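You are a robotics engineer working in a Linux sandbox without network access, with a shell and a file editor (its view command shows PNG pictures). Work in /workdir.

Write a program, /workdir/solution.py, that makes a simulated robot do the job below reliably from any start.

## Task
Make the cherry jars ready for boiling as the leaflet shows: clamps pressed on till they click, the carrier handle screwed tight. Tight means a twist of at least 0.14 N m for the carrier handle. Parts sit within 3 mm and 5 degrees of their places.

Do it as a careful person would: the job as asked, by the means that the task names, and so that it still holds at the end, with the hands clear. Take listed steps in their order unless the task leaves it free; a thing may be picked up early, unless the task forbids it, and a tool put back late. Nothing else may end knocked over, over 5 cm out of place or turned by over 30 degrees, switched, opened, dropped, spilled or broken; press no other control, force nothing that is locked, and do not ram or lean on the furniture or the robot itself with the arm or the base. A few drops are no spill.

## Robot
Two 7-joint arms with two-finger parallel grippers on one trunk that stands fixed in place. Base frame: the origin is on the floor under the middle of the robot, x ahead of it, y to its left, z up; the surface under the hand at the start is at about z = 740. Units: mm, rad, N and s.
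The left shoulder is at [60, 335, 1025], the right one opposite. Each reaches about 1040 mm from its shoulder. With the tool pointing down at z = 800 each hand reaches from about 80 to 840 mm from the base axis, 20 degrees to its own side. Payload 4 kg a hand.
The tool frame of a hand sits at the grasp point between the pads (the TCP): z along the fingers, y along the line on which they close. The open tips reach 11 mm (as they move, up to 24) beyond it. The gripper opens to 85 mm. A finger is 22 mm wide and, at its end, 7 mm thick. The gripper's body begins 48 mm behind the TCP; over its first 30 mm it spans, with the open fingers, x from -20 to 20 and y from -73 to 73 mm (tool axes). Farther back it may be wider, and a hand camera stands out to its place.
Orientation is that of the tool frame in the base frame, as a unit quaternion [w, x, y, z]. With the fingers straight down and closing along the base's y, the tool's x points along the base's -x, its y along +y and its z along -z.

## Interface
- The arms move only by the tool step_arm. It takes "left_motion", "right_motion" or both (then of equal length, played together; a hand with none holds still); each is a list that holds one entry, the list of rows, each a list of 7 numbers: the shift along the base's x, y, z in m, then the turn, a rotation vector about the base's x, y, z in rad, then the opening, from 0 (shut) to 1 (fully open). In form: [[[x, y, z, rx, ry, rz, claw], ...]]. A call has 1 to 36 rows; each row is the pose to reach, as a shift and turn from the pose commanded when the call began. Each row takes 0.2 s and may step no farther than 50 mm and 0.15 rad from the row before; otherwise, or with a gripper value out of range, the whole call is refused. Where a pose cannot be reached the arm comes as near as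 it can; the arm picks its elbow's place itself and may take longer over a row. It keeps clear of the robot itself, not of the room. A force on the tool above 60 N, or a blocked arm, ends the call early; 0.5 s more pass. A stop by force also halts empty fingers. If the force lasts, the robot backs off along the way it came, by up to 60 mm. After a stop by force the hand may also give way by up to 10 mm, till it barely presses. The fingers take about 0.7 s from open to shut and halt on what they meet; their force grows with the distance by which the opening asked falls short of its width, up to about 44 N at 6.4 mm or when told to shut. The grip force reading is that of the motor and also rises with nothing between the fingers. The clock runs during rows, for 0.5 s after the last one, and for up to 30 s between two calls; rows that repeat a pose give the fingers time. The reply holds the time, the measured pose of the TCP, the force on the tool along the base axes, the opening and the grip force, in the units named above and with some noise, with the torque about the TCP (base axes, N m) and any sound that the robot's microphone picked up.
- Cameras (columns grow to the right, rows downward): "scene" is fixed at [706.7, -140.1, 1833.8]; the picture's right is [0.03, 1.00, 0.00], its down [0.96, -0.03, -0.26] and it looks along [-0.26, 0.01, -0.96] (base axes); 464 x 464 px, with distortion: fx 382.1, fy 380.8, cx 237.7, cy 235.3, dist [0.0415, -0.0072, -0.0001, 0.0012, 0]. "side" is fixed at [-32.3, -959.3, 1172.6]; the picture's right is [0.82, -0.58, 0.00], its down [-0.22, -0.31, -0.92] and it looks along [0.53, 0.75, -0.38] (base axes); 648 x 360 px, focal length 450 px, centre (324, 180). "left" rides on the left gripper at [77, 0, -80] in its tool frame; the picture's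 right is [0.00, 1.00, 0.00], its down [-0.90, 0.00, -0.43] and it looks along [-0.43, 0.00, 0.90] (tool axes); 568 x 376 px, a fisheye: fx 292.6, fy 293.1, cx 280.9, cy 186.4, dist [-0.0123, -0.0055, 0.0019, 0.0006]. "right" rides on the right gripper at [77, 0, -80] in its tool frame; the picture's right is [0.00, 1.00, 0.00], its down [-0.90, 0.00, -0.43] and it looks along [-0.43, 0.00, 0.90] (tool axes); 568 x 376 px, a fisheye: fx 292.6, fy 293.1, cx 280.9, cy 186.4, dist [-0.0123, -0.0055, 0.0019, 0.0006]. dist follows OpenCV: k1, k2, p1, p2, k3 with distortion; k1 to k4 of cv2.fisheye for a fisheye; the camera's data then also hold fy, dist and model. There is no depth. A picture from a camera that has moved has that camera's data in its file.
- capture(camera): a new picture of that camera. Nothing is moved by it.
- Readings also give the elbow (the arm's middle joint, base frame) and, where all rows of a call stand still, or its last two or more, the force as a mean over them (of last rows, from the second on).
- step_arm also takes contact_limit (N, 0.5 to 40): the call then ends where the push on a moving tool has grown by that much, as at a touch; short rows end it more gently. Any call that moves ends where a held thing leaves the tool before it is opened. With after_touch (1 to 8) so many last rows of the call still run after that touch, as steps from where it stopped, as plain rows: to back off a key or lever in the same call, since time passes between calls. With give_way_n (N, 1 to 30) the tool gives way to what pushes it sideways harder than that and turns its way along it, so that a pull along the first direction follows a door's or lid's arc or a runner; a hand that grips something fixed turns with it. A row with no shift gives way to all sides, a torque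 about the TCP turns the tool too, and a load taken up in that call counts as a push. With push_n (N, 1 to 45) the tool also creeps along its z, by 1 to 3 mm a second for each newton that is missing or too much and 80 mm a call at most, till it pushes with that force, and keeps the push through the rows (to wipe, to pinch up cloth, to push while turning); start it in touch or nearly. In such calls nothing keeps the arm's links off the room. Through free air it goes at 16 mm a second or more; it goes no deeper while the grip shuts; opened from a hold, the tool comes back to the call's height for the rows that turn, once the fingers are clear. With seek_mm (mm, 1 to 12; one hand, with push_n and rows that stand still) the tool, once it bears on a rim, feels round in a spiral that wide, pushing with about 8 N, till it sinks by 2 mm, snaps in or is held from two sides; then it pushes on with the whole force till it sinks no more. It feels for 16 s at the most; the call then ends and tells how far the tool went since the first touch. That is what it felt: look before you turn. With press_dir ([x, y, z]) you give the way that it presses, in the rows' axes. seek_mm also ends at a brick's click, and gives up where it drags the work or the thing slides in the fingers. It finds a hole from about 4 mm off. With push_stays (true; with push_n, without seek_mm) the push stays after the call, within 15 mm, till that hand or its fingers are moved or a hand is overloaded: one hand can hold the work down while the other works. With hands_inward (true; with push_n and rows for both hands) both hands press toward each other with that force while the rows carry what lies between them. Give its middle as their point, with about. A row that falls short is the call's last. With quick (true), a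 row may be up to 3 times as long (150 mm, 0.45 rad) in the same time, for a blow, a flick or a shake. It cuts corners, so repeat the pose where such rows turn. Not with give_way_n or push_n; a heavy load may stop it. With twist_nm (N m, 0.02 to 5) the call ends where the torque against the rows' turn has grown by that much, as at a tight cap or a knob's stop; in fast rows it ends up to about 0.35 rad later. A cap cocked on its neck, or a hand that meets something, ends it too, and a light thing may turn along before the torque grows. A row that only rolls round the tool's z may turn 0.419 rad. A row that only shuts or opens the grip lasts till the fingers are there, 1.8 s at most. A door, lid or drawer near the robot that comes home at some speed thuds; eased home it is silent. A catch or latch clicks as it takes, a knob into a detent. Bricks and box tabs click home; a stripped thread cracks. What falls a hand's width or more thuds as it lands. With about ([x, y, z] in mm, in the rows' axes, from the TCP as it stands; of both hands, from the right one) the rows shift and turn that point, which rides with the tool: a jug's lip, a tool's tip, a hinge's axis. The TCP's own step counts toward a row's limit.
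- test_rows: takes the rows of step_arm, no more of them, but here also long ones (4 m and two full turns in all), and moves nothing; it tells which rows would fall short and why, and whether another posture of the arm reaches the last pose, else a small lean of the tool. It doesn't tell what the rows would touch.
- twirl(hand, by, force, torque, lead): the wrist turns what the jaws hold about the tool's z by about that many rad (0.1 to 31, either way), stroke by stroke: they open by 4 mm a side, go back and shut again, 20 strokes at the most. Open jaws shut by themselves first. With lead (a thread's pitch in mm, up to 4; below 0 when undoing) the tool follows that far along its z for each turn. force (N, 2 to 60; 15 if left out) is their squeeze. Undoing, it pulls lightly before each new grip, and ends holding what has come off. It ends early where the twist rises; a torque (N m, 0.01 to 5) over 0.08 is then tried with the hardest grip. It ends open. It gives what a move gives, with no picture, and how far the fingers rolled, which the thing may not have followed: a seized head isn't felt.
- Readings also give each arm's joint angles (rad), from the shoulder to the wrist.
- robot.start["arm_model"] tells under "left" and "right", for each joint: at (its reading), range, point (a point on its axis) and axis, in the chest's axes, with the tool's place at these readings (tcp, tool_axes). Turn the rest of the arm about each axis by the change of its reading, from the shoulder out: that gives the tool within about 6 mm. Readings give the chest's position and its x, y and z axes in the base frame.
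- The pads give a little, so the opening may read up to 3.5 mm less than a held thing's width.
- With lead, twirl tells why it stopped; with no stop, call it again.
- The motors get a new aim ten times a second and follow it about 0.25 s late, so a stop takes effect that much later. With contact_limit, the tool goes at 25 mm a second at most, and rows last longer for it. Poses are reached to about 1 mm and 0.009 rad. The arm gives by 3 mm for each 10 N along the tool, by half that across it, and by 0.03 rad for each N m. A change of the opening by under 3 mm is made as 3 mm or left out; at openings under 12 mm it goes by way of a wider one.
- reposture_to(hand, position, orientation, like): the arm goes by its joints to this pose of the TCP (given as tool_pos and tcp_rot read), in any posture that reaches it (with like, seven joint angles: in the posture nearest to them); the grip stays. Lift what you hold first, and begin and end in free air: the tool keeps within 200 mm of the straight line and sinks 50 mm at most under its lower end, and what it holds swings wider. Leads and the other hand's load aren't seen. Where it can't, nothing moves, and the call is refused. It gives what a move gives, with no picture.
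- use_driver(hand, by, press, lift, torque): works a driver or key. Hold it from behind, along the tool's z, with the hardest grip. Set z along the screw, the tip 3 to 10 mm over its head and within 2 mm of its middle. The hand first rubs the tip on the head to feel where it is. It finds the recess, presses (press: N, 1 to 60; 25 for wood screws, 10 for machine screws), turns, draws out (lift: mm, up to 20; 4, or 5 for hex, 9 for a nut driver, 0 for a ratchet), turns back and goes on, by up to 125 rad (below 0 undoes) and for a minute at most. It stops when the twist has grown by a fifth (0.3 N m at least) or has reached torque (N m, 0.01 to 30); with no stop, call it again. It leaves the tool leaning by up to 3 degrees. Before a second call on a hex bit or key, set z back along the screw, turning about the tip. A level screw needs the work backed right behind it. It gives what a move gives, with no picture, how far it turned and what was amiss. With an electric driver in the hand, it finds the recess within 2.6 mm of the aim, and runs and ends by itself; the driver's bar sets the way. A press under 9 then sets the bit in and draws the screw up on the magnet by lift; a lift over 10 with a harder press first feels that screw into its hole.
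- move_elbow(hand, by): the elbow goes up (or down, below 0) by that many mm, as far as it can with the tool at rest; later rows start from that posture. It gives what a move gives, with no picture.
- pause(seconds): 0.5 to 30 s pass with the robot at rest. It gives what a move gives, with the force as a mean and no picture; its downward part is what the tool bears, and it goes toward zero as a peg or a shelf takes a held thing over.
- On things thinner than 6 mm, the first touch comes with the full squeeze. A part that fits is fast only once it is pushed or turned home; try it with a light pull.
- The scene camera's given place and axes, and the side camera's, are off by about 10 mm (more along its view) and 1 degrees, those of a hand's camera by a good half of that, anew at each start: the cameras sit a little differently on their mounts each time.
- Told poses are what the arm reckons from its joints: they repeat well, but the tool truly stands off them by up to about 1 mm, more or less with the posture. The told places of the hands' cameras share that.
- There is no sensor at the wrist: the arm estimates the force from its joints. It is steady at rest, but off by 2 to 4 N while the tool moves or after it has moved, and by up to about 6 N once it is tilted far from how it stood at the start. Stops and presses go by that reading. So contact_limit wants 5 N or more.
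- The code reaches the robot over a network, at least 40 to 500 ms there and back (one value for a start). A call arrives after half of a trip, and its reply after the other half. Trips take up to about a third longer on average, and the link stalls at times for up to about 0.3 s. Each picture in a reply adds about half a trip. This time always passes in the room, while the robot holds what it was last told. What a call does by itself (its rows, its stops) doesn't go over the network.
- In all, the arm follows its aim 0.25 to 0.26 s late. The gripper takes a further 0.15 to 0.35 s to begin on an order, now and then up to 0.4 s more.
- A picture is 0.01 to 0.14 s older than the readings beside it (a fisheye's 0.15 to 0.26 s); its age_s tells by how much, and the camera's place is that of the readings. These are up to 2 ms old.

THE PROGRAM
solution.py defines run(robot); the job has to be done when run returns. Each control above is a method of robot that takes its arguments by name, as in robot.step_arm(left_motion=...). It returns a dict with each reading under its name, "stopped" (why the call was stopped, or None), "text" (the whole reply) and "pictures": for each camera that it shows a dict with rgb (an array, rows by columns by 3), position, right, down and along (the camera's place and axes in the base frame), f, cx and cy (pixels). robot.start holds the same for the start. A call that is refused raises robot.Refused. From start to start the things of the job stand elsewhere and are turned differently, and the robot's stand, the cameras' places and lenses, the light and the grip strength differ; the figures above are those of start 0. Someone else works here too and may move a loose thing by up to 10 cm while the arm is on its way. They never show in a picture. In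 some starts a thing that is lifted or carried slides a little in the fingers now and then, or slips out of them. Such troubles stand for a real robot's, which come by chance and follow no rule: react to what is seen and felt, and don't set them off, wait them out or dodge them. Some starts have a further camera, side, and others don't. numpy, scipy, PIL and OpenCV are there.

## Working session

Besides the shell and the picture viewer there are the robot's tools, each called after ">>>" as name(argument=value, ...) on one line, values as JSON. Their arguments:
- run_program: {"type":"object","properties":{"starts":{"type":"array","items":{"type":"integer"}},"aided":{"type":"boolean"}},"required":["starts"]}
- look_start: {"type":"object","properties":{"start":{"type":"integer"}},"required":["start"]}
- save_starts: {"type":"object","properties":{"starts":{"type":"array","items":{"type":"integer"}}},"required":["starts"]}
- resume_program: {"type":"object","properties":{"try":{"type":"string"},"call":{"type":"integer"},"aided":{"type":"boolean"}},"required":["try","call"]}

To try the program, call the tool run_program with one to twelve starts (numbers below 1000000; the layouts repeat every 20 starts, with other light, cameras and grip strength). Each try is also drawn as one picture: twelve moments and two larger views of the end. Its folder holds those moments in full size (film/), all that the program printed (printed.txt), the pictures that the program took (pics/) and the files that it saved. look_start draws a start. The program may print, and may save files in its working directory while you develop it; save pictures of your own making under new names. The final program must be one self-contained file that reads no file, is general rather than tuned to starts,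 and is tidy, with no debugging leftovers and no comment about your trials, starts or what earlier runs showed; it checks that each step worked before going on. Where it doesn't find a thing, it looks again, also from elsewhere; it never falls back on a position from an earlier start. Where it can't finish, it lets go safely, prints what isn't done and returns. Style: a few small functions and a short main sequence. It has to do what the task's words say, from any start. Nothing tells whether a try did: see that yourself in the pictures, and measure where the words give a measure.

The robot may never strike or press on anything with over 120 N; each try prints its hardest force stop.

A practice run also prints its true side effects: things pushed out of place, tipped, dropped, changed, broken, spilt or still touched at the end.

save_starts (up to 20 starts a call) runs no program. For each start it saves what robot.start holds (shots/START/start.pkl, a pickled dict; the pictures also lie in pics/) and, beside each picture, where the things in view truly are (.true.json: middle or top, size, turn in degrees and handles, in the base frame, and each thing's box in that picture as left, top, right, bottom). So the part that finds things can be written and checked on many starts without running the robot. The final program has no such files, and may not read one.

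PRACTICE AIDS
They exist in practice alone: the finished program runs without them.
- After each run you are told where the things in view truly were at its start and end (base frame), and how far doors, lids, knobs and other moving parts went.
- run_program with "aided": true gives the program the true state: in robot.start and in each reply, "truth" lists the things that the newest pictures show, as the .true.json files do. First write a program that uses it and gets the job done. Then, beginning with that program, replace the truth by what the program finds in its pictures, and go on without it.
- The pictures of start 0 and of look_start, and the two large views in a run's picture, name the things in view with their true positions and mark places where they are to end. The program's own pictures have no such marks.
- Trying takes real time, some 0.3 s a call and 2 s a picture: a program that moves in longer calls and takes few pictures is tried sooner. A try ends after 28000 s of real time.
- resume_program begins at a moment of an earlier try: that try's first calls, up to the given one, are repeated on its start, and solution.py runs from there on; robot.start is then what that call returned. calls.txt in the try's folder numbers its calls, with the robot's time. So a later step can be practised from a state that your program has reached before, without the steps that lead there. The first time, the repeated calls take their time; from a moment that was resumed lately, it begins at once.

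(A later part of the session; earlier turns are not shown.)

```bash
cd /workdir && cat src/c_view.py src/d_kinds.py
```

```text
# ---------------------------------------------------------------- pictures

def ramp(values, low, high):
    return np.clip((values - low) / (high - low), 0, 1)


def colours(rgb):
    """How well each pixel fits each named look, judged against the counter's wood."""
    logs = np.log(cv2.GaussianBlur(rgb, (0, 0), 0.8) + 8)
    red, green, blue = np.moveaxis(logs, -1, 0)
    woody = (red - blue > 0.25) & (abs(red - green - 0.22) < 0.17) & (green > blue + 0.1) & (green > 4.3)
    usual = np.median(logs[woody], axis=0) if woody.sum() > 2000 else np.float32([5.2, 5.0, 4.7])
    red, green, blue = np.moveaxis(logs - usual, -1, 0)
    cool, pale = green - red, blue - green
    clipped = (rgb[..., 0] > 248) & (rgb[..., 2] < 225)
    cool[clipped] = np.minimum(cool[clipped], 0)
    wood = ramp(np.hypot(cool, pale), 0.18, 0.1) * ramp(green, -1.0, -0.7)
    grey = ramp(pale, 0.1, 0.2) * ramp(abs(cool - 0.2), 0.22, 0.12)
    lines = [cv2.morphologyEx(image, cv2.MORPH_TOPHAT, np.ones((7, 7))) for image in (0.5 * blue, cool + pale)]
    return {"wood": wood, "other": 1 - wood, "grey": grey, "dark": ramp(green, -0.35, -0.65),
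            "pit": ramp(cv2.morphologyEx(green, cv2.MORPH_BLACKHAT, np.ones((41, 41))), 0.3, 0.55),
            "green": np.maximum(ramp(cool, 0.22, 0.3), 0.8 * grey * ramp(green, -0.1, 0.1)),
            "red": np.maximum(ramp(cool, -0.13, -0.25), 0.7 * grey * ramp(cool, 0.24, 0.18)),
            "glint": cv2.dilate(ramp(np.maximum(*lines), 0.05, 0.12), np.ones((3, 3)))}


def edge_field(rgb):
    """The edges' strength and doubled direction per pixel, each edge scaled to its own contrast."""
    smooth = cv2.GaussianBlur(np.sqrt(rgb / rgb.mean()), (0, 0), 0.9)
    dx, dy = cv2.Scharr(smooth, -1, 1, 0) / 32, cv2.Scharr(smooth, -1, 0, 1) / 32
    peak = cv2.blur(cv2.dilate((dx * dx + dy * dy).sum(-1), np.ones((3, 3))), (3, 3))
    return np.dstack([(dx * dx - dy * dy).sum(-1), (2 * dx * dy).sum(-1)]) / (peak[..., None] + 0.012 ** 2)


def read(image, u, v):
    """The image's values at these tables of columns and rows."""
    return np.concatenate([cv2.remap(image, u[i:i + 30000], v[i:i + 30000], cv2.INTER_LINEAR)
                           for i in range(0, len(u), 30000)])


class View:
    """A picture from a hand's camera, with the fingers blanked out unless they are asked for."""

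    def __init__(self, arm, picture=None, fingers=False):
        self.lens = picture or arm.robot.capture(camera=arm.side)["pictures"][arm.side]
        self.arm, self.tool = arm, arm.pose
        self.told = arm.pose @ CAMERA
        self.told[:3, :3] = np.column_stack([self.lens[axis] for axis in ("right", "down", "along")])
        rgb = self.lens["rgb"].astype(np.float32)
        clear = self.unhidden(rgb.shape[:2], [] if fingers else finger_blocks(arm.width))
        self.colours = {name: fit * clear for name, fit in colours(rgb).items()}
        self.edges = edge_field(rgb) * clear[..., None]
        self.soft_edges = [cv2.GaussianBlur(self.edges, (0, 0), blur) * (1 + blur / 2) for blur in (3, 1.2)]

    @property
    def eye(self):
        return (self.told @ self.arm.mount)[:3, 3]

    def pixels(self, poses, points):
        """Columns and rows of the points, for each pose."""
        precision = np.float32 if poses.ndim > 2 else float
        relative = (inv(self.told @ self.arm.mount) @ poses).astype(precision)
        points = np.column_stack([points, np.ones(len(points))]).astype(precision).T
        x, y, z = (relative[..., axis, :] @ points for axis in range(3))
        off = np.sqrt(x * x + y * y) + 1e-6
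        angle = np.arctan2(off, z)
        scale = angle * np.polyval(np.float32([*self.lens["dist"][::-1], 1]), angle * angle) / off
        return x * scale * self.lens["f"] + self.lens["cx"], y * scale * self.lens["fy"] + self.lens["cy"]

    def unhidden(self, size, blocks):
        """1 inside the lens' circle, except on these blocks of the hand."""
        mask = np.zeros(size, np.float32)
        cv2.circle(mask, (round(self.lens["cx"]), round(self.lens["cy"])), round(1.02 * self.lens["f"]), 1, -1)
        for corners in blocks:
            outline = np.column_stack(self.pixels(self.tool, corners))
            cv2.fillConvexPoly(mask, cv2.convexHull(outline.round().astype(np.int32)), 0)
        return mask

    def share(self, colour, poses, points):
        """For each pose, the share of the points that have this look."""
        return read(self.colours[colour], *self.pixels(poses.reshape(-1, 4, 4), points)).mean(-1)

    def match(self, outline, poses, edges):
        """For each pose, how well the outline's strokes lie along the edges, from 0 to 1."""
        (u, v), (u2, v2) = self.pixels(poses, outline.mean(1)), self.pixels(poses, outline[:, 1])
        du, dv, field = u2 - u, v2 - v, read(edges, u, v)
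        along = field[..., 0] * (dv * dv - du * du) - field[..., 1] * 2 * du * dv
        return (along / (du * du + dv * dv + 1e-9)).mean(-1)

    def fit(self, outline, guess, spread, pivot, marks=(), doubt=0.01):
        """The pose near the guess that suits the picture best, and its match.

        The spread is the leeway in shifts along and turns about the pivot's axes.
        """
        spread, dice = np.array(spread, float), np.random.default_rng(0)
        mean, scatter, held = np.zeros(6), np.eye(6), inv(pivot) @ guess
        for edges in 2 * self.soft_edges[:1] + 3 * self.soft_edges[1:] + 4 * [self.edges]:
            tries = dice.multivariate_normal(mean, scatter, 70 * np.count_nonzero(spread)) * (spread > 0)
            poses = pivot @ nudge(tries * spread) @ held
            matches = self.match(outline, poses, edges) + sum(self.share(c, poses, at) for c, at in marks)
            best = tries[np.argsort(doubt * (tries ** 2).sum(1) - matches)[:len(tries) // 14]]
            mean, scatter = best.mean(0), 0.15 * scatter + 1.2 * np.cov(best.T)
        pose = pivot @ nudge(mean * spread) @ held
        return pose, self.match(outline, pose[None], self.edges)[0]


def strokes(*lines, length=3.0):
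    """Polylines, cut into short strokes: the form in which outlines are matched."""
    out = []
    for line in lines:
        line = np.array(line, float)
        for a, b in zip(line, line[1:]):
            ends = np.linspace(a, b, max(round(norm(b - a) / length), 1) + 1)
            out += zip(ends, ends[1:])
    return np.array(out)


def arc(radius, z, start=0, end=360, count=None):
    """Points on a level circle about the z axis."""
    angle = np.radians(np.linspace(start, end, count or max(round(radius * (end - start) / 200), 8) + 1))
    return np.column_stack([radius * np.cos(angle), radius * np.sin(angle), np.full(len(angle), z)])


def spots(radius, z, count):
    return arc(radius, z, count=count + 1)[1:]



# ------------------------------------------------------------------- parts

@dataclass(eq=False)
class Kind:
    """A kind of part, in its own frame: upright, with the origin in the middle of its foot."""
    name: str
    turns: int          # how many turns about its z axis leave it the same
    solids: list        # (half length, half width, corner radius, bottom, top)
    outline: np.ndarray = None                  # of a round part: as seen from its +x side
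    marks: list = None                          # (colour, points): its core, what is round that, and more
    rests: np.ndarray = field(default_factory=lambda: shift()[None])    # how it lies, from a spot on the counter
    grasps: list = ()                           # (tool pose, width)
    top: np.ndarray = field(default_factory=lambda: np.zeros((0, 2, 3)))    # more outline, as seen from its top
    least: float = 0.2  # the least match that counts as seeing it
    sway: float = 2.0   # how far it may turn between the pads
    lean: float = 50.0  # how far the hand may lean to put it into its place

    def alike(self, poses):
        """The same poses, in all turns that make no difference."""
        return every(poses, turn("z", np.arange(self.turns) * 360 / self.turns))

    def seen_from(self, eye, pose):
        """The outline that the part shows to the eye."""
        eye = apply(inv(pose), [eye])[0]
        outline = np.vstack([self.outline, self.top]) if eye[2] > 0.65 * norm(eye) else self.outline
        outline = apply(turn("z", heading(eye) if self.turns == ROUND else 180 * (self.turns == 2 and eye[1] < 0)), outline)
        along, sight = outline[:, 1] - outline[:, 0], outline[:, 0] - eye
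        return outline[abs((along * sight).sum(1)) < 0.93 * norm(along, axis=1) * norm(sight, axis=1)]


@dataclass(eq=False)
class Part:
    kind: Kind
    pose: np.ndarray
    fitted: bool = False
    drawn: bool = False


@dataclass(eq=False)
class Find:
    kind: Kind
    pose: np.ndarray
    score: float
    eye: np.ndarray


def both_sides(*lines):
    return [np.array(line) * [1, side, 1] for line in lines for side in (1, -1)]


def clamp_profile(out):
    """The clamp's sheet as seen edge on, moved outward by so much."""
    leg = np.array([(34.5 + out, 7, 1), (31.75 + out, 7, 5), (31.75 + out, 7, 24 + out)])
    loop = np.array([(10.3 + out, 7, 25), (10.3 + out, 7, 36.5 + out)])
    return [np.vstack([half, half[::-1] * [-1, 1, 1]]) for half in (leg, loop)]


def handle_profile(out):
    """The sides of the handle's shaft and knob, moved outward by so much."""
    return both_sides([(0, 9 + out, 0), (0, 9 + out, 100)], [(0, 16.5 + out, 104), (0, 16.5 + out, 123)])


def cylinder(radius, bottom, top):
    return radius, radius, radius, bottom, top


def grasps(width, tips, yaws=(0,), rolls=(0, 180)):
    """Grasps that put the finger tips at (x, y, z) with a lean, in these turns of the part and of the wrist."""
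    return [(turn("z", yaw) @ shift(*tip) @ pointing(0, lean) @ turn("z", roll) @ shift(z=-tip_reach(width)), width)
            for *tip, lean in tips for yaw in yaws for roll in rolls]


ROUND = 24
FARTHEST = 890.0
FINGERS = strokes(*both_sides([(10.6, 49.6, -26), (10.6, 49.6, 8), (10.6, 44.4, 8), (10.6, 44.4, -26)],
                              [(6.4, 42.4, 10.2), (-8.2, 42.4, 10.2)], [(-10.2, 42.4, 8), (-10.2, 42.4, -26)]), length=2)
HOLES = every(turn("z", [30, 150, 270]), turn("z", [0, 9, -9, 0, 18, -18]) @ shift([45, 65, 65, 87, 87, 87], 0, 10))
HOLE = strokes(arc(4.15, 0))

CARRIER = Kind("carrier", 3, [cylinder(105, 0, 28)], apply(HOLES, HOLE.reshape(-1, 3)).reshape(-1, 2, 3),
               [("grey", np.vstack([spots(100, 10, 12), spots(20, 10, 4)])), ("wood", spots(118, 10, 16)),
                ("pit", HOLES[:, :3, 3])], least=0.3)
JAR = Kind("jar", ROUND, [cylinder(30, 0, 83)], strokes(arc(30, 75.3), arc(21.5, 71), arc(26.5, 0, -60, 60)),
           [("red", np.vstack([spots(19, 71, 8), spots(8, 71, 3)])), ("wood", spots(38, 75, 12))],
           grasps=grasps(59, [(0, 0, 56, 0), (4.9, 0, 56.6, 15), (9.5, 0, 58.5, 30)]), sway=0.7)
RING = Kind("ring", 1, [cylinder(29, 0, 2)],
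            strokes(arc(29.2, 1, 12, 348), arc(23.3, 1), [(30, 5, 1), (38.2, 5, 1), (38.2, -5, 1), (30, -5, 1)]),
            [("red", spots(26, 1, 12)), ("wood", spots(55, -10, 12)), ("red", [(32, 0, 1), (35, 2, 1), (35, -2, 1)]),
             ("wood", spots(14, 0, 6))],
            shift(z=[22]), grasps(10, [(42, 0, -8, 0), (44, 0, -8, 12), (46.5, 0, -7, 24), (42.5, 0, -7, -12)], rolls=[0]), sway=3)
LID = Kind("lid", ROUND, [cylinder(29, 0, 11)], strokes(arc(27.5, 11, 90, 270), arc(28.75, 0, -90, 90)),
           [("green", np.vstack([spots(25, 8, 12), spots(10, 11, 3)])), ("wood", spots(37, 6, 12))],
           grasps=grasps(58, [(0, 0, 2.1, 0), (0, 0, 3.8, 12)]))
CLAMP = Kind("clamp", 2, [(36, 7, 0, 0, 25), (11, 7, 0, 24, 37)], strokes(*clamp_profile(1), *clamp_profile(-1)),
             [("glint", [(0, 7, 24)]), ("wood", spots(22, 0, 12)[:, [0, 2, 1]] * [2, 1, 1.4] + [0, -7, 24]),
              ("glint", strokes(*clamp_profile(0), length=8).mean(1))],
             np.array([shift(y=24, z=7) @ turn("x", 90)]),
             grasps(22, [(0, 0, 25.5, 0), (1, 0, 27, 15), (-2.3, 0, 30.8, 45), (1.5, 0, 36.5, 70), (5.3, 0, 36.8, 90),
                         (1.5, 0, 41.5, 110)], [-90])
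             + grasps(14.5, [(5.3, 0, 30, 90)], [-90], (90, 270)) + grasps(14.5, [(1.5, 0, 30, 90)], [-110, -70], (90, 270)),
             strokes(*[[(x * a, 7, z), (x * a, -7, z), (x * b, -7, z)] for x in (1, -1)
                       for a, b, z in ((33, 11, 24.3), (11, 0, 37))]), lean=20)
HANDLE = Kind("handle", ROUND, [cylinder(9, 0, 104), cylinder(16.5, 104, 128)],
              strokes(*handle_profile(0), arc(9, 0, -90, 90), arc(16.5, 104, -90, 90), arc(14, 128, -90, 90)),
              [("dark", spots(11, 0, 8)[:, [2, 0, 1]] + [0, 0, 116]),
               ("wood", spots(30, 0, 12)[:, [2, 0, 1]] + [0, 0, 116]), ("grey", [(0, 0, z) for z in range(6, 100, 12)]),
               ("other", strokes(*handle_profile(-2), length=12).mean(1)),
               ("wood", strokes(*handle_profile(3), length=12).mean(1))],
              np.array([shift(z=17.5) @ turn("y", -85.7) @ shift(z=-116)]),
              grasps(33, [(0, 0, 107, 0), (-7.8, 0, 108.1, -45)]) + grasps(18, [(-7.5, 0, z, -86) for z in (12, 70)])
              + grasps(33, [(-7, 0, 113, -86)], [-22, 22]), sway=3)
THERMOMETER = Kind("thermometer", ROUND, [cylinder(4, 0, 52), cylinder(9, 52, 106)],
                   strokes(arc(6, 106), arc(9, 103, 90, 270), arc(9, 95, -80, 80), *both_sides([(0, 9, 54), (0, 9, 100)])),
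                   [("red", spots(6, 103, 6)), ("wood", spots(17, 100, 12)), ("grey", [(0, 0, 56), (0, 0, 66)])],
                   shift(z=[5]), grasps(18, [(0, 0, 76, 0), (4, 0, 76, 15)]))
BLOCK = Kind("block", 1, [(65, 30, 0, 0, 35)],
             strokes(arc(10.25, 35) + [35, 0, 0], [(65, 30, 35), (-65, 30, 35), (-65, -30, 35), (65, -30, 35), (65, 30, 35)]),
             [("pit", spots(7, 35, 6) + [35, 0, 0]), ("wood", spots(16, 35, 12) + [35, 0, 0]),
              ("other", [(-40, 0, 35), (-40, 0, 70)])], shift([-35]))
RAILS = Kind("rails", 1, [(42, 45, 0, -22, 0)])
NEEDED = [CARRIER, BLOCK, HANDLE] + 3 * [JAR, RING, LID, CLAMP]


def upright(pose):
    return pose[2, 2] > 0.7


def clearance(points, parts):
    """Each point's distance from the nearest of these parts."""
    nearest = np.full(points.shape[:-1], 999.0)
    for part in parts:
        x, y, z = np.moveaxis(apply(inv(part.pose), points), -1, 0)
        for length, width, corner, bottom, top in part.kind.solids:
            aside = np.hypot(np.maximum(abs(x) - length + corner, 0), np.maximum(abs(y) - width + corner, 0)) - corner
            nearest = np.minimum(nearest, np.hypot(np.maximum(aside, 0), z - np.clip(z, bottom, top)))
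    return nearest


def likeness(view, marks, poses):
    """For each pose, how well the colours there agree with the marks."""
    return np.prod([view.share(colour, poses, points) for colour, points in marks], axis=0) ** (1 / len(marks))


def locate(view, kind, guess, leeway=3.0):
    """The pose of a part that rests near the guess, and how well its outline matches there."""
    turning = leeway * (kind.turns < ROUND or not upright(guess))
    pivot = shift(*apply(guess, kind.outline.mean((0, 1))[None])[0])
    return view.fit(kind.seen_from(view.eye, guess), guess, [leeway, leeway, 0, 0, 0, turning], pivot, kind.marks[2:])


def sighting(view, kind, guess, leeway):
    """Like locate, but the colour of the part's core counts in the score."""
    pose, match = locate(view, kind, guess, leeway)
    return pose, match * (1 + likeness(view, kind.marks[:1], pose)[0]) / 2


def search(view, kind, middle, radius):
    """The parts of this kind that the view may show near this place."""
    steps = np.arange(-radius, radius + 1, 3.0)
    grid = shift(middle[0] + steps[:, None], middle[1] + steps, TABLE).reshape(-1, 4, 4)
    found = []
    for rest in kind.rests:
        core, around = (view.share(colour, grid, apply(rest, points)) for colour, points in kind.marks[:2])
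        likely = np.argsort(-core * around)[:min(800, 1 + np.sum((core > 0.55) & (around > 0.4)))]
        poses = every(grid[likely], turn("z", np.arange(0, 360 / kind.turns if upright(rest) else 360, 4)) @ rest)
        alike = likeness(view, kind.marks, poses)
        poses = poses[np.argsort(-alike)[:min(3000, np.sum(alike > 0.55))]]
        if len(poses):
            promise = likeness(view, kind.marks, poses) + 0.5 * view.match(kind.outline, poses, view.soft_edges[0])
            poses = poses[np.argsort(-promise)]
        while len(poses) and len(found) < 5:
            pose, match = locate(view, kind, poses[0])
            found.append(Find(kind, pose, match * likeness(view, kind.marks, poses[0])[0] ** 3, view.eye))
            poses = poses[gap(poses @ inv(rest), poses[0] @ inv(rest)) > 30]
    return found


def pick_out(finds, wanted, known):
    """The wanted parts among the finds: the best attested first, and none in line with a known part."""
    def attested(find):
        others = [f for f in finds if f.kind is find.kind and norm(f.eye - find.eye) > 50]
        return find.score + 0.9 * max([f.score for f in others if gap(f.pose, find.pose) < 12], default=0)

    parts, wanted = [], list(wanted)
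    for find in sorted(finds, key=attested, reverse=True):
        core = apply(find.pose, find.kind.marks[0][1]).mean(0)
        sight = np.linspace(find.eye, find.eye + (core - find.eye) * (find.eye[2] - TABLE) / (find.eye[2] - core[2]), 100)
        free = clearance(sight, [p for p in known + parts if p.kind is not BLOCK]).min() > 3
        if find.kind in wanted and attested(find) > 0.15 and core[0] < FARTHEST and free:
            parts.append(Part(find.kind, find.pose)); parts[-1].sc=attested(find)
            wanted.remove(find.kind)
    return parts
```

```bash
cd /workdir && cat src/e_bench.py src/f_job.py
```

```text
# ---------------------------------------------------------------- planning

SPARE = 17.0            # how much wider than a part the fingers open
HOVER = 50.0            # how far over a grasp the hand stops to look
REGRASP = 6.0           # the cost of setting a part down on the way


@dataclass
class Seat:
    """A place for a part: its pose on a base part, and how deep it goes in."""
    base: Part
    offset: np.ndarray
    depth: float

    @property
    def pose(self):
        return self.base.pose @ self.offset


def effort(arm, tools, width, obstacles):
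    """How awkward or cramped it is for the hand to stand at these poses; infinite where it cannot."""
    cost = np.maximum(arm.strain(tools), arm.strain(shift(z=HOVER) @ tools)) + 2 * np.hypot(*tools[:, :2, 2].T)
    cost[tools[:, 2, 2] > -0.65] = np.inf
    open_to = np.isfinite(cost)
    centres, radii = hand_balls(width + SPARE)
    centres = apply(tools[open_to], centres)
    room = (clearance(centres, obstacles) - radii).min(1)
    back = (centres[..., 0] + radii - 0.5 * (centres[..., 2] - TABLE)).max(1) - np.maximum(tools[open_to, 0, 3] + 30, 670)
    cost[open_to] += np.where(room < 2, np.inf, np.maximum(14 - room, 0) / 3) + np.maximum(back, 0) / 8
    return cost


def holds(arm, kind, poses, obstacles):
    """By pose and grasp: the least effort of holding the part there, and the part's turn that gives it."""
    if len(poses) == 1:
        obstacles = [part for part in obstacles if gap(part.pose, poses[0]) > 25]
    turned = (kind.alike(poses) if upright(poses[0]) else poses).reshape(len(poses), -1, 4, 4)
    costs = np.stack([effort(arm, every(turned, grasp), width, obstacles).reshape(len(poses), -1)
                      for grasp, width in kind.grasps], -1)
    return costs.min(1), turned[np.arange(len(poses))[:, None], costs.argmin(1)]


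def finishing(arm, kind, pose, obstacles):
    """Like holds, for a part's final place: only grasps from above will do."""
    costs, turned = holds(arm, kind, pose[None], obstacles)
    steep = np.array([-grasp[2, 2] for grasp, _ in kind.grasps])
    return np.where(steep > np.cos(np.radians(kind.lean)), costs, np.inf), turned


def stopovers(kind, others):
    """Sets of poses in which the part could be set down on the free middle of the counter."""
    front = min(part.pose[0, 3] for part in others)
    places = shift(np.arange(front + 45, front + 310, 33)[:, None], np.arange(-450, 200, 35), TABLE).reshape(-1, 4, 4)
    places = places[clearance(places[:, :3, 3] + [0, 0, 8], others) > (80 if kind is HANDLE else 55)]
    if kind in (JAR, LID):
        return [places]
    turned = every(places, turn("z", np.arange(0, 360, 30)))
    if kind is CLAMP:
        return [turned @ kind.rests[0], turned]
    return [turned @ kind.rests[0] @ shift(z=52)] if kind is HANDLE else []


def next_carry(arms, part, goal, stops, others):
    """The first carry on the easiest way to the goal: arm, grasp, the part's turn for it, and where it goes."""
    kind, count = part.kind, len(part.kind.grasps)
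    rows = [[holds(arm, kind, poses, others) for arm in arms] for poses in [part.pose[None]] + stops if len(poses)]
    last = finishing(arms[0], kind, goal, others)
    rows.append([last] + (len(arms) - 1) * [(last[0] + np.inf, last[1])])
    costs, poses = (np.vstack([np.hstack([cell[i] for cell in row]) for row in rows]) for i in (0, 1))
    costs += (gap(poses, part.pose) + gap(poses, goal)) / 800
    left = np.append(np.full(len(costs) - 1, np.inf), 0)
    for _ in range(3):
        onward = (costs + left[:, None])[1:].min(0)
        left[:-1] = (costs + onward).min(1)[:-1] + REGRASP
    hold = (costs[0] + onward).argmin()
    if np.isinf(left[0]):
        raise Setback(f"there is no way to take the {kind.name} to its place")
    return arms[hold // count], kind.grasps[hold % count], poses[0, hold], poses[1 + (costs[:, hold] + left)[1:].argmin(), hold]


# ----------------------------------------------------------------- the job

LOOKOUTS = {"left": [(440, 190), (590, 160), (500, -60)],
            "right": [(400, -560), (600, -490), (440, -330), (670, -230), (480, -40)]}
FEELERS = [(0, 0, 0), *spots(1.1, 0, 5), *spots(2.3, 0, 7)]


@dataclass
class Load:
    """A part in a hand: how it is held, and where it came from."""
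    part: Part
    grasp: np.ndarray
    width: float
    origin: np.ndarray


class Bench:
    """The two arms and what is known of the parts."""

    def __init__(self, robot):
        self.robot, self.parts = robot, []
        self.right, self.left = self.arms = Arm(robot, "right"), Arm(robot, "left")

    def the(self, kind):
        return next(part for part in self.parts if part.kind is kind)

    def without(self, part):
        return [other for other in self.parts if other is not part]

    def go(self, arm, goal, opening=None, hang=30.0):
        """Park the other arm and travel to the goal."""
        for other in self.arms:
            if other is not arm and gap(other.pose, other.rest) > 20:
                self.travel(other, other.rest, None, 50)
        self.travel(arm, goal, opening, hang)

    def travel(self, arm, goal, opening, hang):
        """Take the hand to the goal, so high that what hangs below it clears all parts."""
        way = np.linspace(arm.pose[:2, 3], goal[:2, 3], 20)
        tops = [apply(part.pose, [(0, 0, 0), (0, 0, part.kind.solids[-1][4])])[:, 2].max()
                for part in self.without(arm.load and arm.load.part) if norm(way - part.pose[:2, 3], axis=1).min() < 180]
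        arm.travel(goal, max(tops + [TABLE + 40]) + 25 + hang, opening)

    def go_over(self, arms, part, offset, yaw):
        """Bring one of these hands to where its camera looks down on the part, and return it."""
        yaws, leans = (a.ravel() for a in np.meshgrid(np.arange(0, 360, 10), np.arange(-30, 41, 10)))
        tools = shift(*part.pose[:3, 3]) @ pointing(yaws, leans) @ shift(*offset)
        costs = np.array([effort(arm, tools, 70, self.parts) + abs(wrap(yaws - yaw)) / 30 for arm in arms])
        if np.isinf(costs).all():
            raise Lost(f"the {part.kind.name} is out of sight")
        arm = arms[costs.min(1).argmin()]
        self.go(arm, tools[costs.min(0).argmin()], FULL_OPENING, 60)
        return arm

    def survey(self, wanted, known):
        """Look the counter over with both hands until the wanted parts are found."""
        finds = []
        for aside, height in ((0, 1030), (45, 1000), (-45, 1000)):
            for arm in (self.left, self.right):
                for x, y in LOOKOUTS[arm.side]:
                    self.go(arm, shift(x - abs(aside), y + aside, height) @ pointing(90 * arm.sign, -10), FULL_OPENING, 150)
                    if not arm.aligned:
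                        self.align_camera(arm)
                    view = View(arm)
                    finds += [find for kind in set(wanted) for find in search(view, kind, view.eye, 330)]
            parts = pick_out(finds, wanted, known)
            if len(parts) == len(wanted):
                return parts
        raise Setback("not all parts can be found")

    def take_stock(self):
        self.parts = self.survey(NEEDED, [])
        self.parts += [Part(RAILS, part.pose) for part in self.parts if part.kind is RING]
        self.parts.append(Part(THERMOMETER, self.the(BLOCK).pose @ shift(-40, 0, 5)))

    def align_camera(self, arm):
        """Find how the camera sits on its mount from where it sees the fingers."""
        view = View(arm, fingers=True)
        seen, match = view.fit(FINGERS, view.tool, [6, 6, 6, 0, 0, 0], view.tool, doubt=0)
        if match > 0.45:
            arm.mount, arm.aligned = inv(view.told) @ view.tool @ inv(seen) @ view.told, True

    def sight_holes(self, carrier, offset, yaw):
        """A view of the carrier, the holes that are clear in it, and their pixels."""
        view = self.look(self.go_over([self.right], carrier, offset, yaw), carrier, 5)
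        holes, matches = map(np.array, zip(*[view.fit(HOLE, hole, [1, 1, 0, 0, 0, 0], hole) for hole in carrier.pose @ HOLES]))
        return view, HOLES[matches > 0.55, :3, 3], np.array(view.pixels(shift(), holes[matches > 0.55, :3, 3]))

    def calibrate(self):
        """Refine the right camera's mount and the carrier's pose from its holes, seen from all round."""
        arm, carrier = self.right, self.the(CARRIER)
        sights = [self.sight_holes(carrier, offset, yaw) for offset, yaw in
                  (((-10, 100, -150), -60), ((60, 0, -210), -130), ((-10, -100, -150), -220), ((0, 0, -130), -300))]
        mount, pose, lens = arm.mount, carrier.pose, inv(sights[0][0].tool) @ sights[0][0].told

        def misses(change):
            arm.mount = inv(lens) @ nudge(change[:6]) @ lens @ mount
            carrier.pose = pose @ shift(*change[6:8]) @ turn("z", change[8])
            pixels = [(view.pixels(carrier.pose, holes) - seen).ravel() for view, holes, seen in sights]
            return np.concatenate(pixels + [5 * change[:3]])

        best = least_squares(misses, np.zeros(9), loss="soft_l1", f_scale=0.5).x
        if np.percentile(abs(misses(best)), 85) > 0.7:
            arm.mount, carrier.pose = mount, pose
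            raise Setback("the views of the carrier do not agree")

    def look(self, arm, part, leeway=3.0, view=None):
        """Bring the part's pose up to date from a picture; what is fitted to the carrier goes with it."""
        view, kind = view or View(arm), part.kind
        pose, score = sighting(view, kind, part.pose, leeway)
        if kind is not CARRIER or score < 0.2:
            others = [p for p in self.without(part) if not (kind is CARRIER and p.fitted)]
            for found in pick_out(search(view, kind, part.pose[:2, 3], 160), [kind], others):
                alike = kind.alike(found.pose) if upright(found.pose) else found.pose[None]
                elsewhere, better = sighting(view, kind, alike[(alike[:, :3, 0] @ part.pose[:3, 0]).argmax()], leeway)
                if better > 1.15 * score:
                    pose, score = elsewhere, better
        if score < kind.least and kind is CARRIER:
            return view
        if score < kind.least:
            raise Lost(f"the {kind.name} is not where it was")
        for other in self.parts:
            if kind is CARRIER and other.fitted:
                other.pose = pose @ inv(part.pose) @ other.pose
        part.pose = pose
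        return view

    def find_again(self, part):
        """Look for a part from above where it was last, then all over the counter."""
        try:
            self.look(self.go_over(self.arms, part, (0, 0, -170), 180), part)
        except Lost:
            others = [p for p in self.without(part) if not (part.kind is CARRIER and p.fitted)]
            part.pose = self.survey([part.kind], others)[0].pose

    def draw_out(self, ring, grasp):
        """Hook a ring with shut fingers and slide it along its rails till its tab is past their ends."""
        arm = self.right
        hook = shift(z=-4) @ pointing(0, np.degrees(np.arcsin(grasp[0, 2])) / 2) @ shift(z=-tip_reach(0))
        arm.move(ring.pose @ shift(z=20) @ hook, opening=0)
        if arm.move(ring.pose @ hook, step=5, contact_limit=6):
            raise Setback("the fingers do not get into the ring")
        arm.move(ring.pose @ shift(26) @ hook, ring.pose @ shift(23) @ hook, step=4)
        ring.pose, ring.drawn = ring.pose @ shift(14), True
        arm.lift(30)

    def take(self, arm, part, grasp, width):
        """Grip the part; False if it turns out to lie elsewhere, which calls for a new plan."""
        planned = part.pose
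        self.go(arm, shift(z=HOVER) @ part.pose @ grasp, width + SPARE)
        self.look(arm, part)
        if gap(part.pose, planned) > 10 or part.pose[:3, 2] @ planned[:3, 2] < 0.97:
            return False
        if part.kind is RING and not part.drawn:
            self.draw_out(part, grasp)
            return False
        planned = part.pose
        arm.move(shift(z=32) @ part.pose @ grasp)
        self.look(arm, part, 1.5)
        if gap(part.pose, planned) > 3:
            return False
        if arm.move(part.pose @ grasp, step=5, contact_limit=6):
            raise Setback(f"the fingers met something on their way to the {part.kind.name}")
        arm.move(opening=0)
        if abs(arm.width - width) > 4:
            raise Setback(f"the fingers did not close on the {part.kind.name}")
        arm.load = Load(part, grasp, width, part.pose)
        return True

    def set_down(self, arm, seat):
        """Carry the load to the seat and lower it in, feeling round if it catches on a rim."""
        part, grasp = arm.load.part, arm.load.grasp
        hang = max((pose @ grasp)[2, 3] - pose[2, 3] for pose in (part.pose, seat.pose))
        self.go(arm, shift(z=seat.depth + 20) @ seat.pose @ grasp, hang=hang + 10)
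        view = View(arm)
        if seat.base.kind:
            self.look(arm, self.the(CARRIER), 1.5, view)
        guess = view.tool @ inv(grasp)
        held, _ = view.fit(part.kind.seen_from(view.eye, guess), guess, [2, 0.7, 2, 0.7, part.kind.sway, 0.7], view.tool)
        for feeler in FEELERS:
            tool = shift(*feeler) @ seat.pose @ inv(held) @ view.tool
            arm.move(shift(z=seat.depth + 4) @ tool)
            arm.move(shift(z=-1.5) @ tool, step=2.5, contact_limit=5)
            if arm.pose[2, 3] < tool[2, 3] + 3:
                part.pose = seat.pose
                return
            arm.move(shift(z=seat.depth + 4) @ tool)
        raise Setback(f"the {part.kind.name} does not go into its place")

    def release(self, arm):
        width, arm.load = arm.width, None
        arm.move(opening=min(width + SPARE, FULL_OPENING))
        arm.lift(HOVER)

    def let_go(self):
        """Put back what a hand still holds, note where a part left a hand, and get the hands clear."""
        for arm in self.arms:
            if arm.load and abs(arm.width - arm.load.width) < 4 and "left the tool" not in arm.stopped:
                with suppress(Setback):
                    self.set_down(arm, Seat(Part(None, arm.load.origin), shift(), 30))
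            elif arm.load:
                part = arm.load.part
                part.pose = shift(*(arm.pose @ inv(arm.load.grasp))[:2, 3], arm.load.origin[2, 3]) @ shift(*-part.pose[:3, 3]) @ part.pose
            if gap(arm.pose, arm.rest) > 20:
                self.release(arm)

    def bring(self, part, seat):
        """Take the part to its seat, setting it down on the way as needed; ends with it still held."""
        for _ in range(9):
            others = self.without(part)
            arm, grasp, part.pose, pose = next_carry(self.arms, part, seat.pose, stopovers(part.kind, others), others)
            if not self.take(arm, part, *grasp):
                continue
            if gap(pose, seat.pose) < 1:
                return self.set_down(arm, Seat(seat.base, inv(seat.base.pose) @ pose, seat.depth))
            self.set_down(arm, Seat(Part(None, pose), shift(), 5))
            self.release(arm)
        raise Setback(f"the {part.kind.name} did not get to its place")

    def press_home(self):
        """Push the held clamp down until it clicks."""
        arm = self.right
        arm.sounds.clear()
        arm.lift(-30, step=2.5, contact_limit=36)
        self.release(arm)
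        if "snap" not in "".join(arm.sounds[-1:]):
            raise Setback("the clamp did not click")

    def screw_tight(self, handle):
        """Take the handle on the stud by its knob, from straight above, and turn it till it is tight."""
        arm = self.right
        self.release(arm)
        self.look(arm, handle)
        tools = every(HANDLE.alike(handle.pose), HANDLE.grasps[0][0])
        tool = tools[(effort(arm, tools, 33, []) + abs(arm.posture(tools)[3] - 180) / 100).argmin()]
        self.go(arm, shift(z=30) @ tool)
        self.look(arm, handle)
        arm.move(tool, step=5, contact_limit=6)
        for _ in range(5):
            arm.call(self.robot.twirl, hand="right", by=12, force=25, torque=0.2, lead=1.25)
            if arm.stopped:
                break
        if "torque asked" not in arm.stopped:
            raise Setback(f"the handle did not come tight ({arm.stopped})")
        self.release(arm)

    def check(self, part, seat):
        """See that the part, now let go, sits in its seat."""
        view = self.look(self.right, self.the(CARRIER), 1.5)
        spread = [2, 2, 2, 3, 3, 2] if part.kind is RING else [2, 2, 0, 0, 0, 2 * (part.kind is CLAMP)]
        part.pose, match = view.fit(part.kind.seen_from(view.eye, seat.pose), seat.pose, spread, seat.pose)
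        off = inv(seat.pose) @ part.pose
        if part.kind in (JAR, RING, LID) and (match < part.kind.least or norm(off[:3, 3]) > 3 or off[2, 2] < np.cos(np.radians(4))):
            raise Setback(f"the {part.kind.name} does not sit in its place")

    def fit(self, part, seat):
        """Bring the part to its seat, fasten it there and check it."""
        self.bring(part, seat)
        if part.kind is CLAMP:
            self.press_home()
        elif part.kind is HANDLE:
            self.screw_tight(part)
        else:
            self.release(self.right)
        self.check(part, seat)
        part.fitted = True

    def persist(self, part, step, *details):
        """Do a step on a part; after a setback let go, find the part again and begin the step anew."""
        for attempt in range(5):
            try:
                if attempt:
                    self.let_go()
                    self.find_again(part)
                return step(*details)
            except Setback as setback:
                print(f"Setback: {setback}.")
        raise Setback(f"nothing helped with the {part.kind.name}")


def assembly(carrier, jars):
    """The leaflet's steps, as (kind, seat); jars are the jars in the three cups."""
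    for angle in (90, 210, 330):
        yield JAR, Seat(carrier, turn("z", angle) @ shift(64, 0, 10) @ turn("z", -angle), 18)
    for jar, tab in zip(jars, (90, -90, -90)):
        yield RING, Seat(jar, shift(z=76) @ turn("z", tab), 7)
    for jar in jars:
        yield LID, Seat(jar, shift(z=78), 6)
    for jar in jars:
        yield CLAMP, Seat(jar, shift(z=68), 22)
    yield HANDLE, Seat(carrier, shift(z=19), 7)
    yield THERMOMETER, Seat(carrier, shift(z=90), 52)


def handiest_turn(arm, carrier):
    """Of the carrier's three like turns, the one in which the hand reaches all seats most easily."""
    def cost(pose):
        base, jars, total = Part(CARRIER, pose), [], 0
        for kind, seat in assembly(base, jars):
            total += min(finishing(arm, kind, seat.pose, [])[0].min(), 100)
            if kind is JAR:
                jars.append(Part(JAR, seat.pose))
        return total

    return min(CARRIER.alike(carrier.pose), key=cost)


def run(robot):
    bench, jars = Bench(robot), []
    bench.take_stock()
    carrier = bench.the(CARRIER)
    bench.persist(carrier, bench.calibrate)
    carrier.pose = handiest_turn(bench.right, carrier)
    for kind, seat in assembly(carrier, jars):
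        part = min((p for p in bench.parts if p.kind is kind and not p.fitted), key=lambda p: gap(p.pose, seat.pose))
        bench.persist(part, bench.fit, part, seat)
        if kind is JAR:
            jars.append(part)
    bench.right.lift(40)
```

```bash
cd /workdir && cat debug.py lg.sh show.py t15.py
```

```text
# ---- DEBUG ----
import pickle as _pk, time as _tm, traceback as _tb
cv2.setNumThreads(1)
_D = dict(n=0, t=0, truth=None, log=open('dbg.txt', 'w'), q=open('joints.txt', 'w'))
def _say(*a):
    print('%4.0f' % _D['t'], *a, file=_D['log'], flush=True)
def _f(p): return '(%.1f %.1f %.1f y%.0f t%.0f)' % (*p[:3, 3], heading(p[:3, 0]), np.degrees(np.arccos(min(abs(p[2, 2]), 1))))
_vi = View.__init__
def _vinit(self, arm, picture=None, fingers=False):
    r = arm.robot.capture(camera=arm.side); _vi(self, arm, r['pictures'][arm.side], fingers)
    _D['n'] += 1; self.n = _D['n']; _D['truth'] = r.get('truth')
    pic = dict(self.lens); pic['rgb'] = cv2.imencode('.png', pic['rgb'])[1]
    _pk.dump(dict(side=arm.side, pic=pic, pose=arm.pose, width=arm.width, mount=arm.mount, truth=r.get('truth'), load=arm.load and arm.load.part.kind.name), open('v%03d.pkl' % self.n, 'wb'))
View.__init__ = _vinit
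_vf = View.fit
def _vfit(self, outline, guess, spread, pivot, *a, **k):
    import sys
    p, m = _vf(self, outline, guess, spread, pivot, *a, **k)
    fr = sys._getframe(1); who = fr.f_code.co_name; L = fr.f_locals
    if who == 'locate': who = fr.f_back.f_code.co_name
    if who == 'sighting':
        who = 'look'
        if fr.f_back.f_back.f_locals.get('alike') is not None and gap(p, _D['last']) < 3: return p, m
        _D['last'] = p
    if who not in ('search', '<listcomp>', 'sight_holes'):
        kind = L.get('kind') or getattr(L.get('part'), 'kind', None); name = kind.name if kind else '-'
        d = inv(pivot) @ p @ inv(guess) @ pivot
        _say('  v%d' % self.n, who, name, _f(p), 'm%.2f' % m, 'd', d[:3, 3].round(1), Rotation.from_matrix(d[:3, :3]).as_rotvec(degrees=True).round(1))
        _pk.dump(dict(n=self.n, who=who, kind=name, guess=guess, pose=p, match=m, outline=outline), open('fits.pkl', 'ab'))
    return p, m
View.fit = _vfit
_an = Arm.note
def _note(self, reply):
    _an(self, reply); _D['t'] = reply['time']; self.reply = dict(reply, stopped=reply.get('stopped'))
    print('%4.0f' % _D['t'], self.side, _f(self.pose), np.degrees(reply[self.side + '_joint angles']).round(), 'w%.1f' % self.width, np.round(reply[self.side + '_force']), file=_D['q'], flush=True)
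    heard = [l for l in reply['text'].split('\n') if 'heard' in l]
    if reply.get('stopped') or heard: _say('   !', self.side, _f(self.pose), 'w%.1f' % self.width, np.round(reply[self.side + '_force']), str(reply['stopped']).replace('the force on the tool changed by as much as was asked', 'touch').replace('stopped in ', '')[:60], *heard)
Arm.note = _note
_am = Arm.move
def _move(self, *goals, **k):
    try: return _am(self, *goals, **k)
    finally:
        g = list(self.path(goals[-1:], 1000))[-1] if goals else self.pose
        q = np.degrees(self.reply[self.side + '_joint angles']).round()
        ang = np.degrees(Rotation.from_matrix((inv(g) @ self.pose)[:3, :3]).magnitude())
        if not self.reply['stopped'] and (norm(g[:3, 3] - self.pose[:3, 3]) > 2.5 or ang > 2) and 'contact_limit' not in k or abs(q[4]) > 120 or q[5] < -10 or q[1] < 2:
            _say('   short', self.side, _f(g), _f(self.pose), 'ang%.0f' % ang, q, np.round(self.posture(g)), [l for l in self.reply['text'].split('\n') if not l.startswith(('left_', 'right_', 'time', 'chest'))])
Arm.move = _move
_ps = Setback.__init__
def _sinit(self, *a): _ps(self, *a); _say('SETBACK', *a)
Setback.__init__ = _sinit
def _truth(name):
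    return [t for t in _D['truth'] or [] if name in t['name']]
def _wrap(name):
    fn = getattr(Bench, name)
    def w(self, *a, **k):
        _say(name, *[x.side if isinstance(x, Arm) else x.kind.name + _f(x.pose) if isinstance(x, Part) else x.name if isinstance(x, Kind) else 'seat' + _f(x.pose) if isinstance(x, Seat) else '' for x in a])
        r = fn(self, *a, **k)
        if name in ('take', 'set_down'): _say('  ->', r, _f(a[0].pose), 'w%.1f' % a[0].width)
        if name == 'survey':
            for p in r: _say('  ', p.kind.name, _f(p.pose), '%.2f' % p.sc)
        return r
    setattr(Bench, name, w)
for _n in ('survey', 'calibrate', 'take', 'set_down', 'fit', 'press_home', 'screw_tight', 'draw_out', 'let_go', 'find_again'):
    if hasattr(Bench, _n): _wrap(_n)
_run = run
def run(robot):
    try: _run(robot)
    except Exception as e:
        _say(_tb.format_exc()); print('FAILED', repr(e)[:150])
    _say('cpu', _tm.process_time())
#!/bin/bash
# lg.sh run_start from to
grep -v "^ *File\|^    [a-z^~ ]*[a-z^~].*[^0-9]$X" /dev/null; grep -E '^ *[0-9]+ |^<run|Error' /workdir/runs/${1/_/_start}/dbg.txt | awk -v a=${2:-0} -v b=${3:-99999} '($1+0>=a && $1+0<=b) || $1+0==0' | cut -c1-140
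from dev import *
import sys
def load(run,n):
    l=pickle.load(open(f'/workdir/runs/{run}/v{n:03d}.pkl','rb')); l['pic']['rgb']=cv2.imdecode(l['pic']['rgb'],1)
    v=mkview(l,l['mount'],l['width']); v.l=l; v.n=n; return v
def fits(run):
    out=[]; f=open(f'/workdir/runs/{run}/fits.pkl','rb')
    try:
        while 1: out.append(pickle.load(f))
    except EOFError: return out
def picture(run,n,F=None,sc=1.0):
    v=load(run,n); im=cv2.resize(v.rgb,None,fx=sc,fy=sc); t=f'{run[4:]} v{n}'
    for f in F or fits(run):
        if f['n']==n:
            u,w=v.pixels(f['pose'],f['outline'].mean(1)); t+=' %s %.2f'%(f['kind'],f['match'])
            for a,b in zip(u,w): cv2.circle(im,(int(round((a+.5)*sc-.5)),int(round((b+.5)*sc-.5))),0 if sc<1.3 else 1,(0,255,255),-1)
    return label(im,t)
if __name__=='__main__':
    ims=[]
    for a in sys.argv[1:]:
        run,ns=a.split(':'); run=run.replace('_','_start')
        ims+=[picture(run,int(n)) for n in ns.split(',')]
    sheet(ims,3)
from show import *
import re
def items(kind,who,runs,cond=lambda f,v:True):
    for run in runs:
        seen=set()
        for f in fits(run):
            if f['kind']==kind and f['who'] in who and f['n'] not in seen:
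                seen.add(f['n']); v=load(run,f['n'])
                if cond(f,v): v.run=run; yield v,f
R=['018_start%d'%i for i in (24,26,27,28,29,30)]
def tune(shape,p,I,spread,rounds=3,rng=1.2):
    poses=[f['pose'] for v,f in I]
    for it in range(rounds):
        fit=[v.fit(shape(v,q,**p),q,spread,q) for (v,f),q in zip(I,poses)]; poses=[f[0] for f in fit]
        print(p,np.percentile([f[1] for f in fit],[0,10,50,100]).round(2),flush=True)
        if it==rounds-1: break
        for k in list(p):
            c=p[k]+np.linspace(-rng,rng,9)
            sc=[sum(v.match(shape(v,q,**{**p,k:x}),q[None],v.edges)[0] for (v,f),q in zip(I,poses)) for x in c]
            p[k]=round(float(c[np.argmax(sc)]),2)
    return p,fit
def elev(f,v,z=0):
    e=apply(inv(f['pose']),[v.eye])[0]-[0,0,z]; return e[2]/norm(e)
if __name__=='__main__':
    I=list(items('clamp',('look','check'),R,lambda f,v:upright(f['pose']) and f['match']>.3))[::2]
    print(len(I))
    def shape(v,q,a,b,zb,zt,d,leg,foot):
        o=strokes(*[[(x*b,d,zb),(x*a,d,zb),(x*a,-d,zb),(x*b,-d,zb)] for x in (1,-1)],[(b,d,zt),(b,-d,zt),(-b,-d,zt),(-b,d,zt),(b,d,zt)],[(-b,d,zb),(b,d,zb)],
                  *[[(x*leg,d,zb-2),(x*leg,d,5),(x*foot,d,1)] for x in (1,-1)])
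        return Kind('c',2,[],o).seen_from(v.eye,q)
    tune(shape,dict(a=32.4,b=10.8,zb=24.3,zt=37,d=7,leg=32.4,foot=35),I,[1.5,1.5,0,0,0,1.5],4)
    I=list(items('handle',('look','check'),R,lambda f,v:upright(f['pose']) and f['match']>.28 and elev(f,v,128)>.6)); print(len(I))
    for v,f in I:
        if f['who']=='check': f['pose']=shift(z=-5)@f['pose']
    def shape(v,q,r,h,k):
        o=strokes(arc(r,128),arc(h,128),arc(k,104,-80,80),*both_sides([(0,9,0),(0,9,50)]),arc(9,0,-90,90))
        return Kind('c',ROUND,[],o).seen_from(v.eye,q)
    tune(shape,dict(r=14.3,h=6.5,k=16.5),I,[1.5,1.5,0,0,0,0],3)
```

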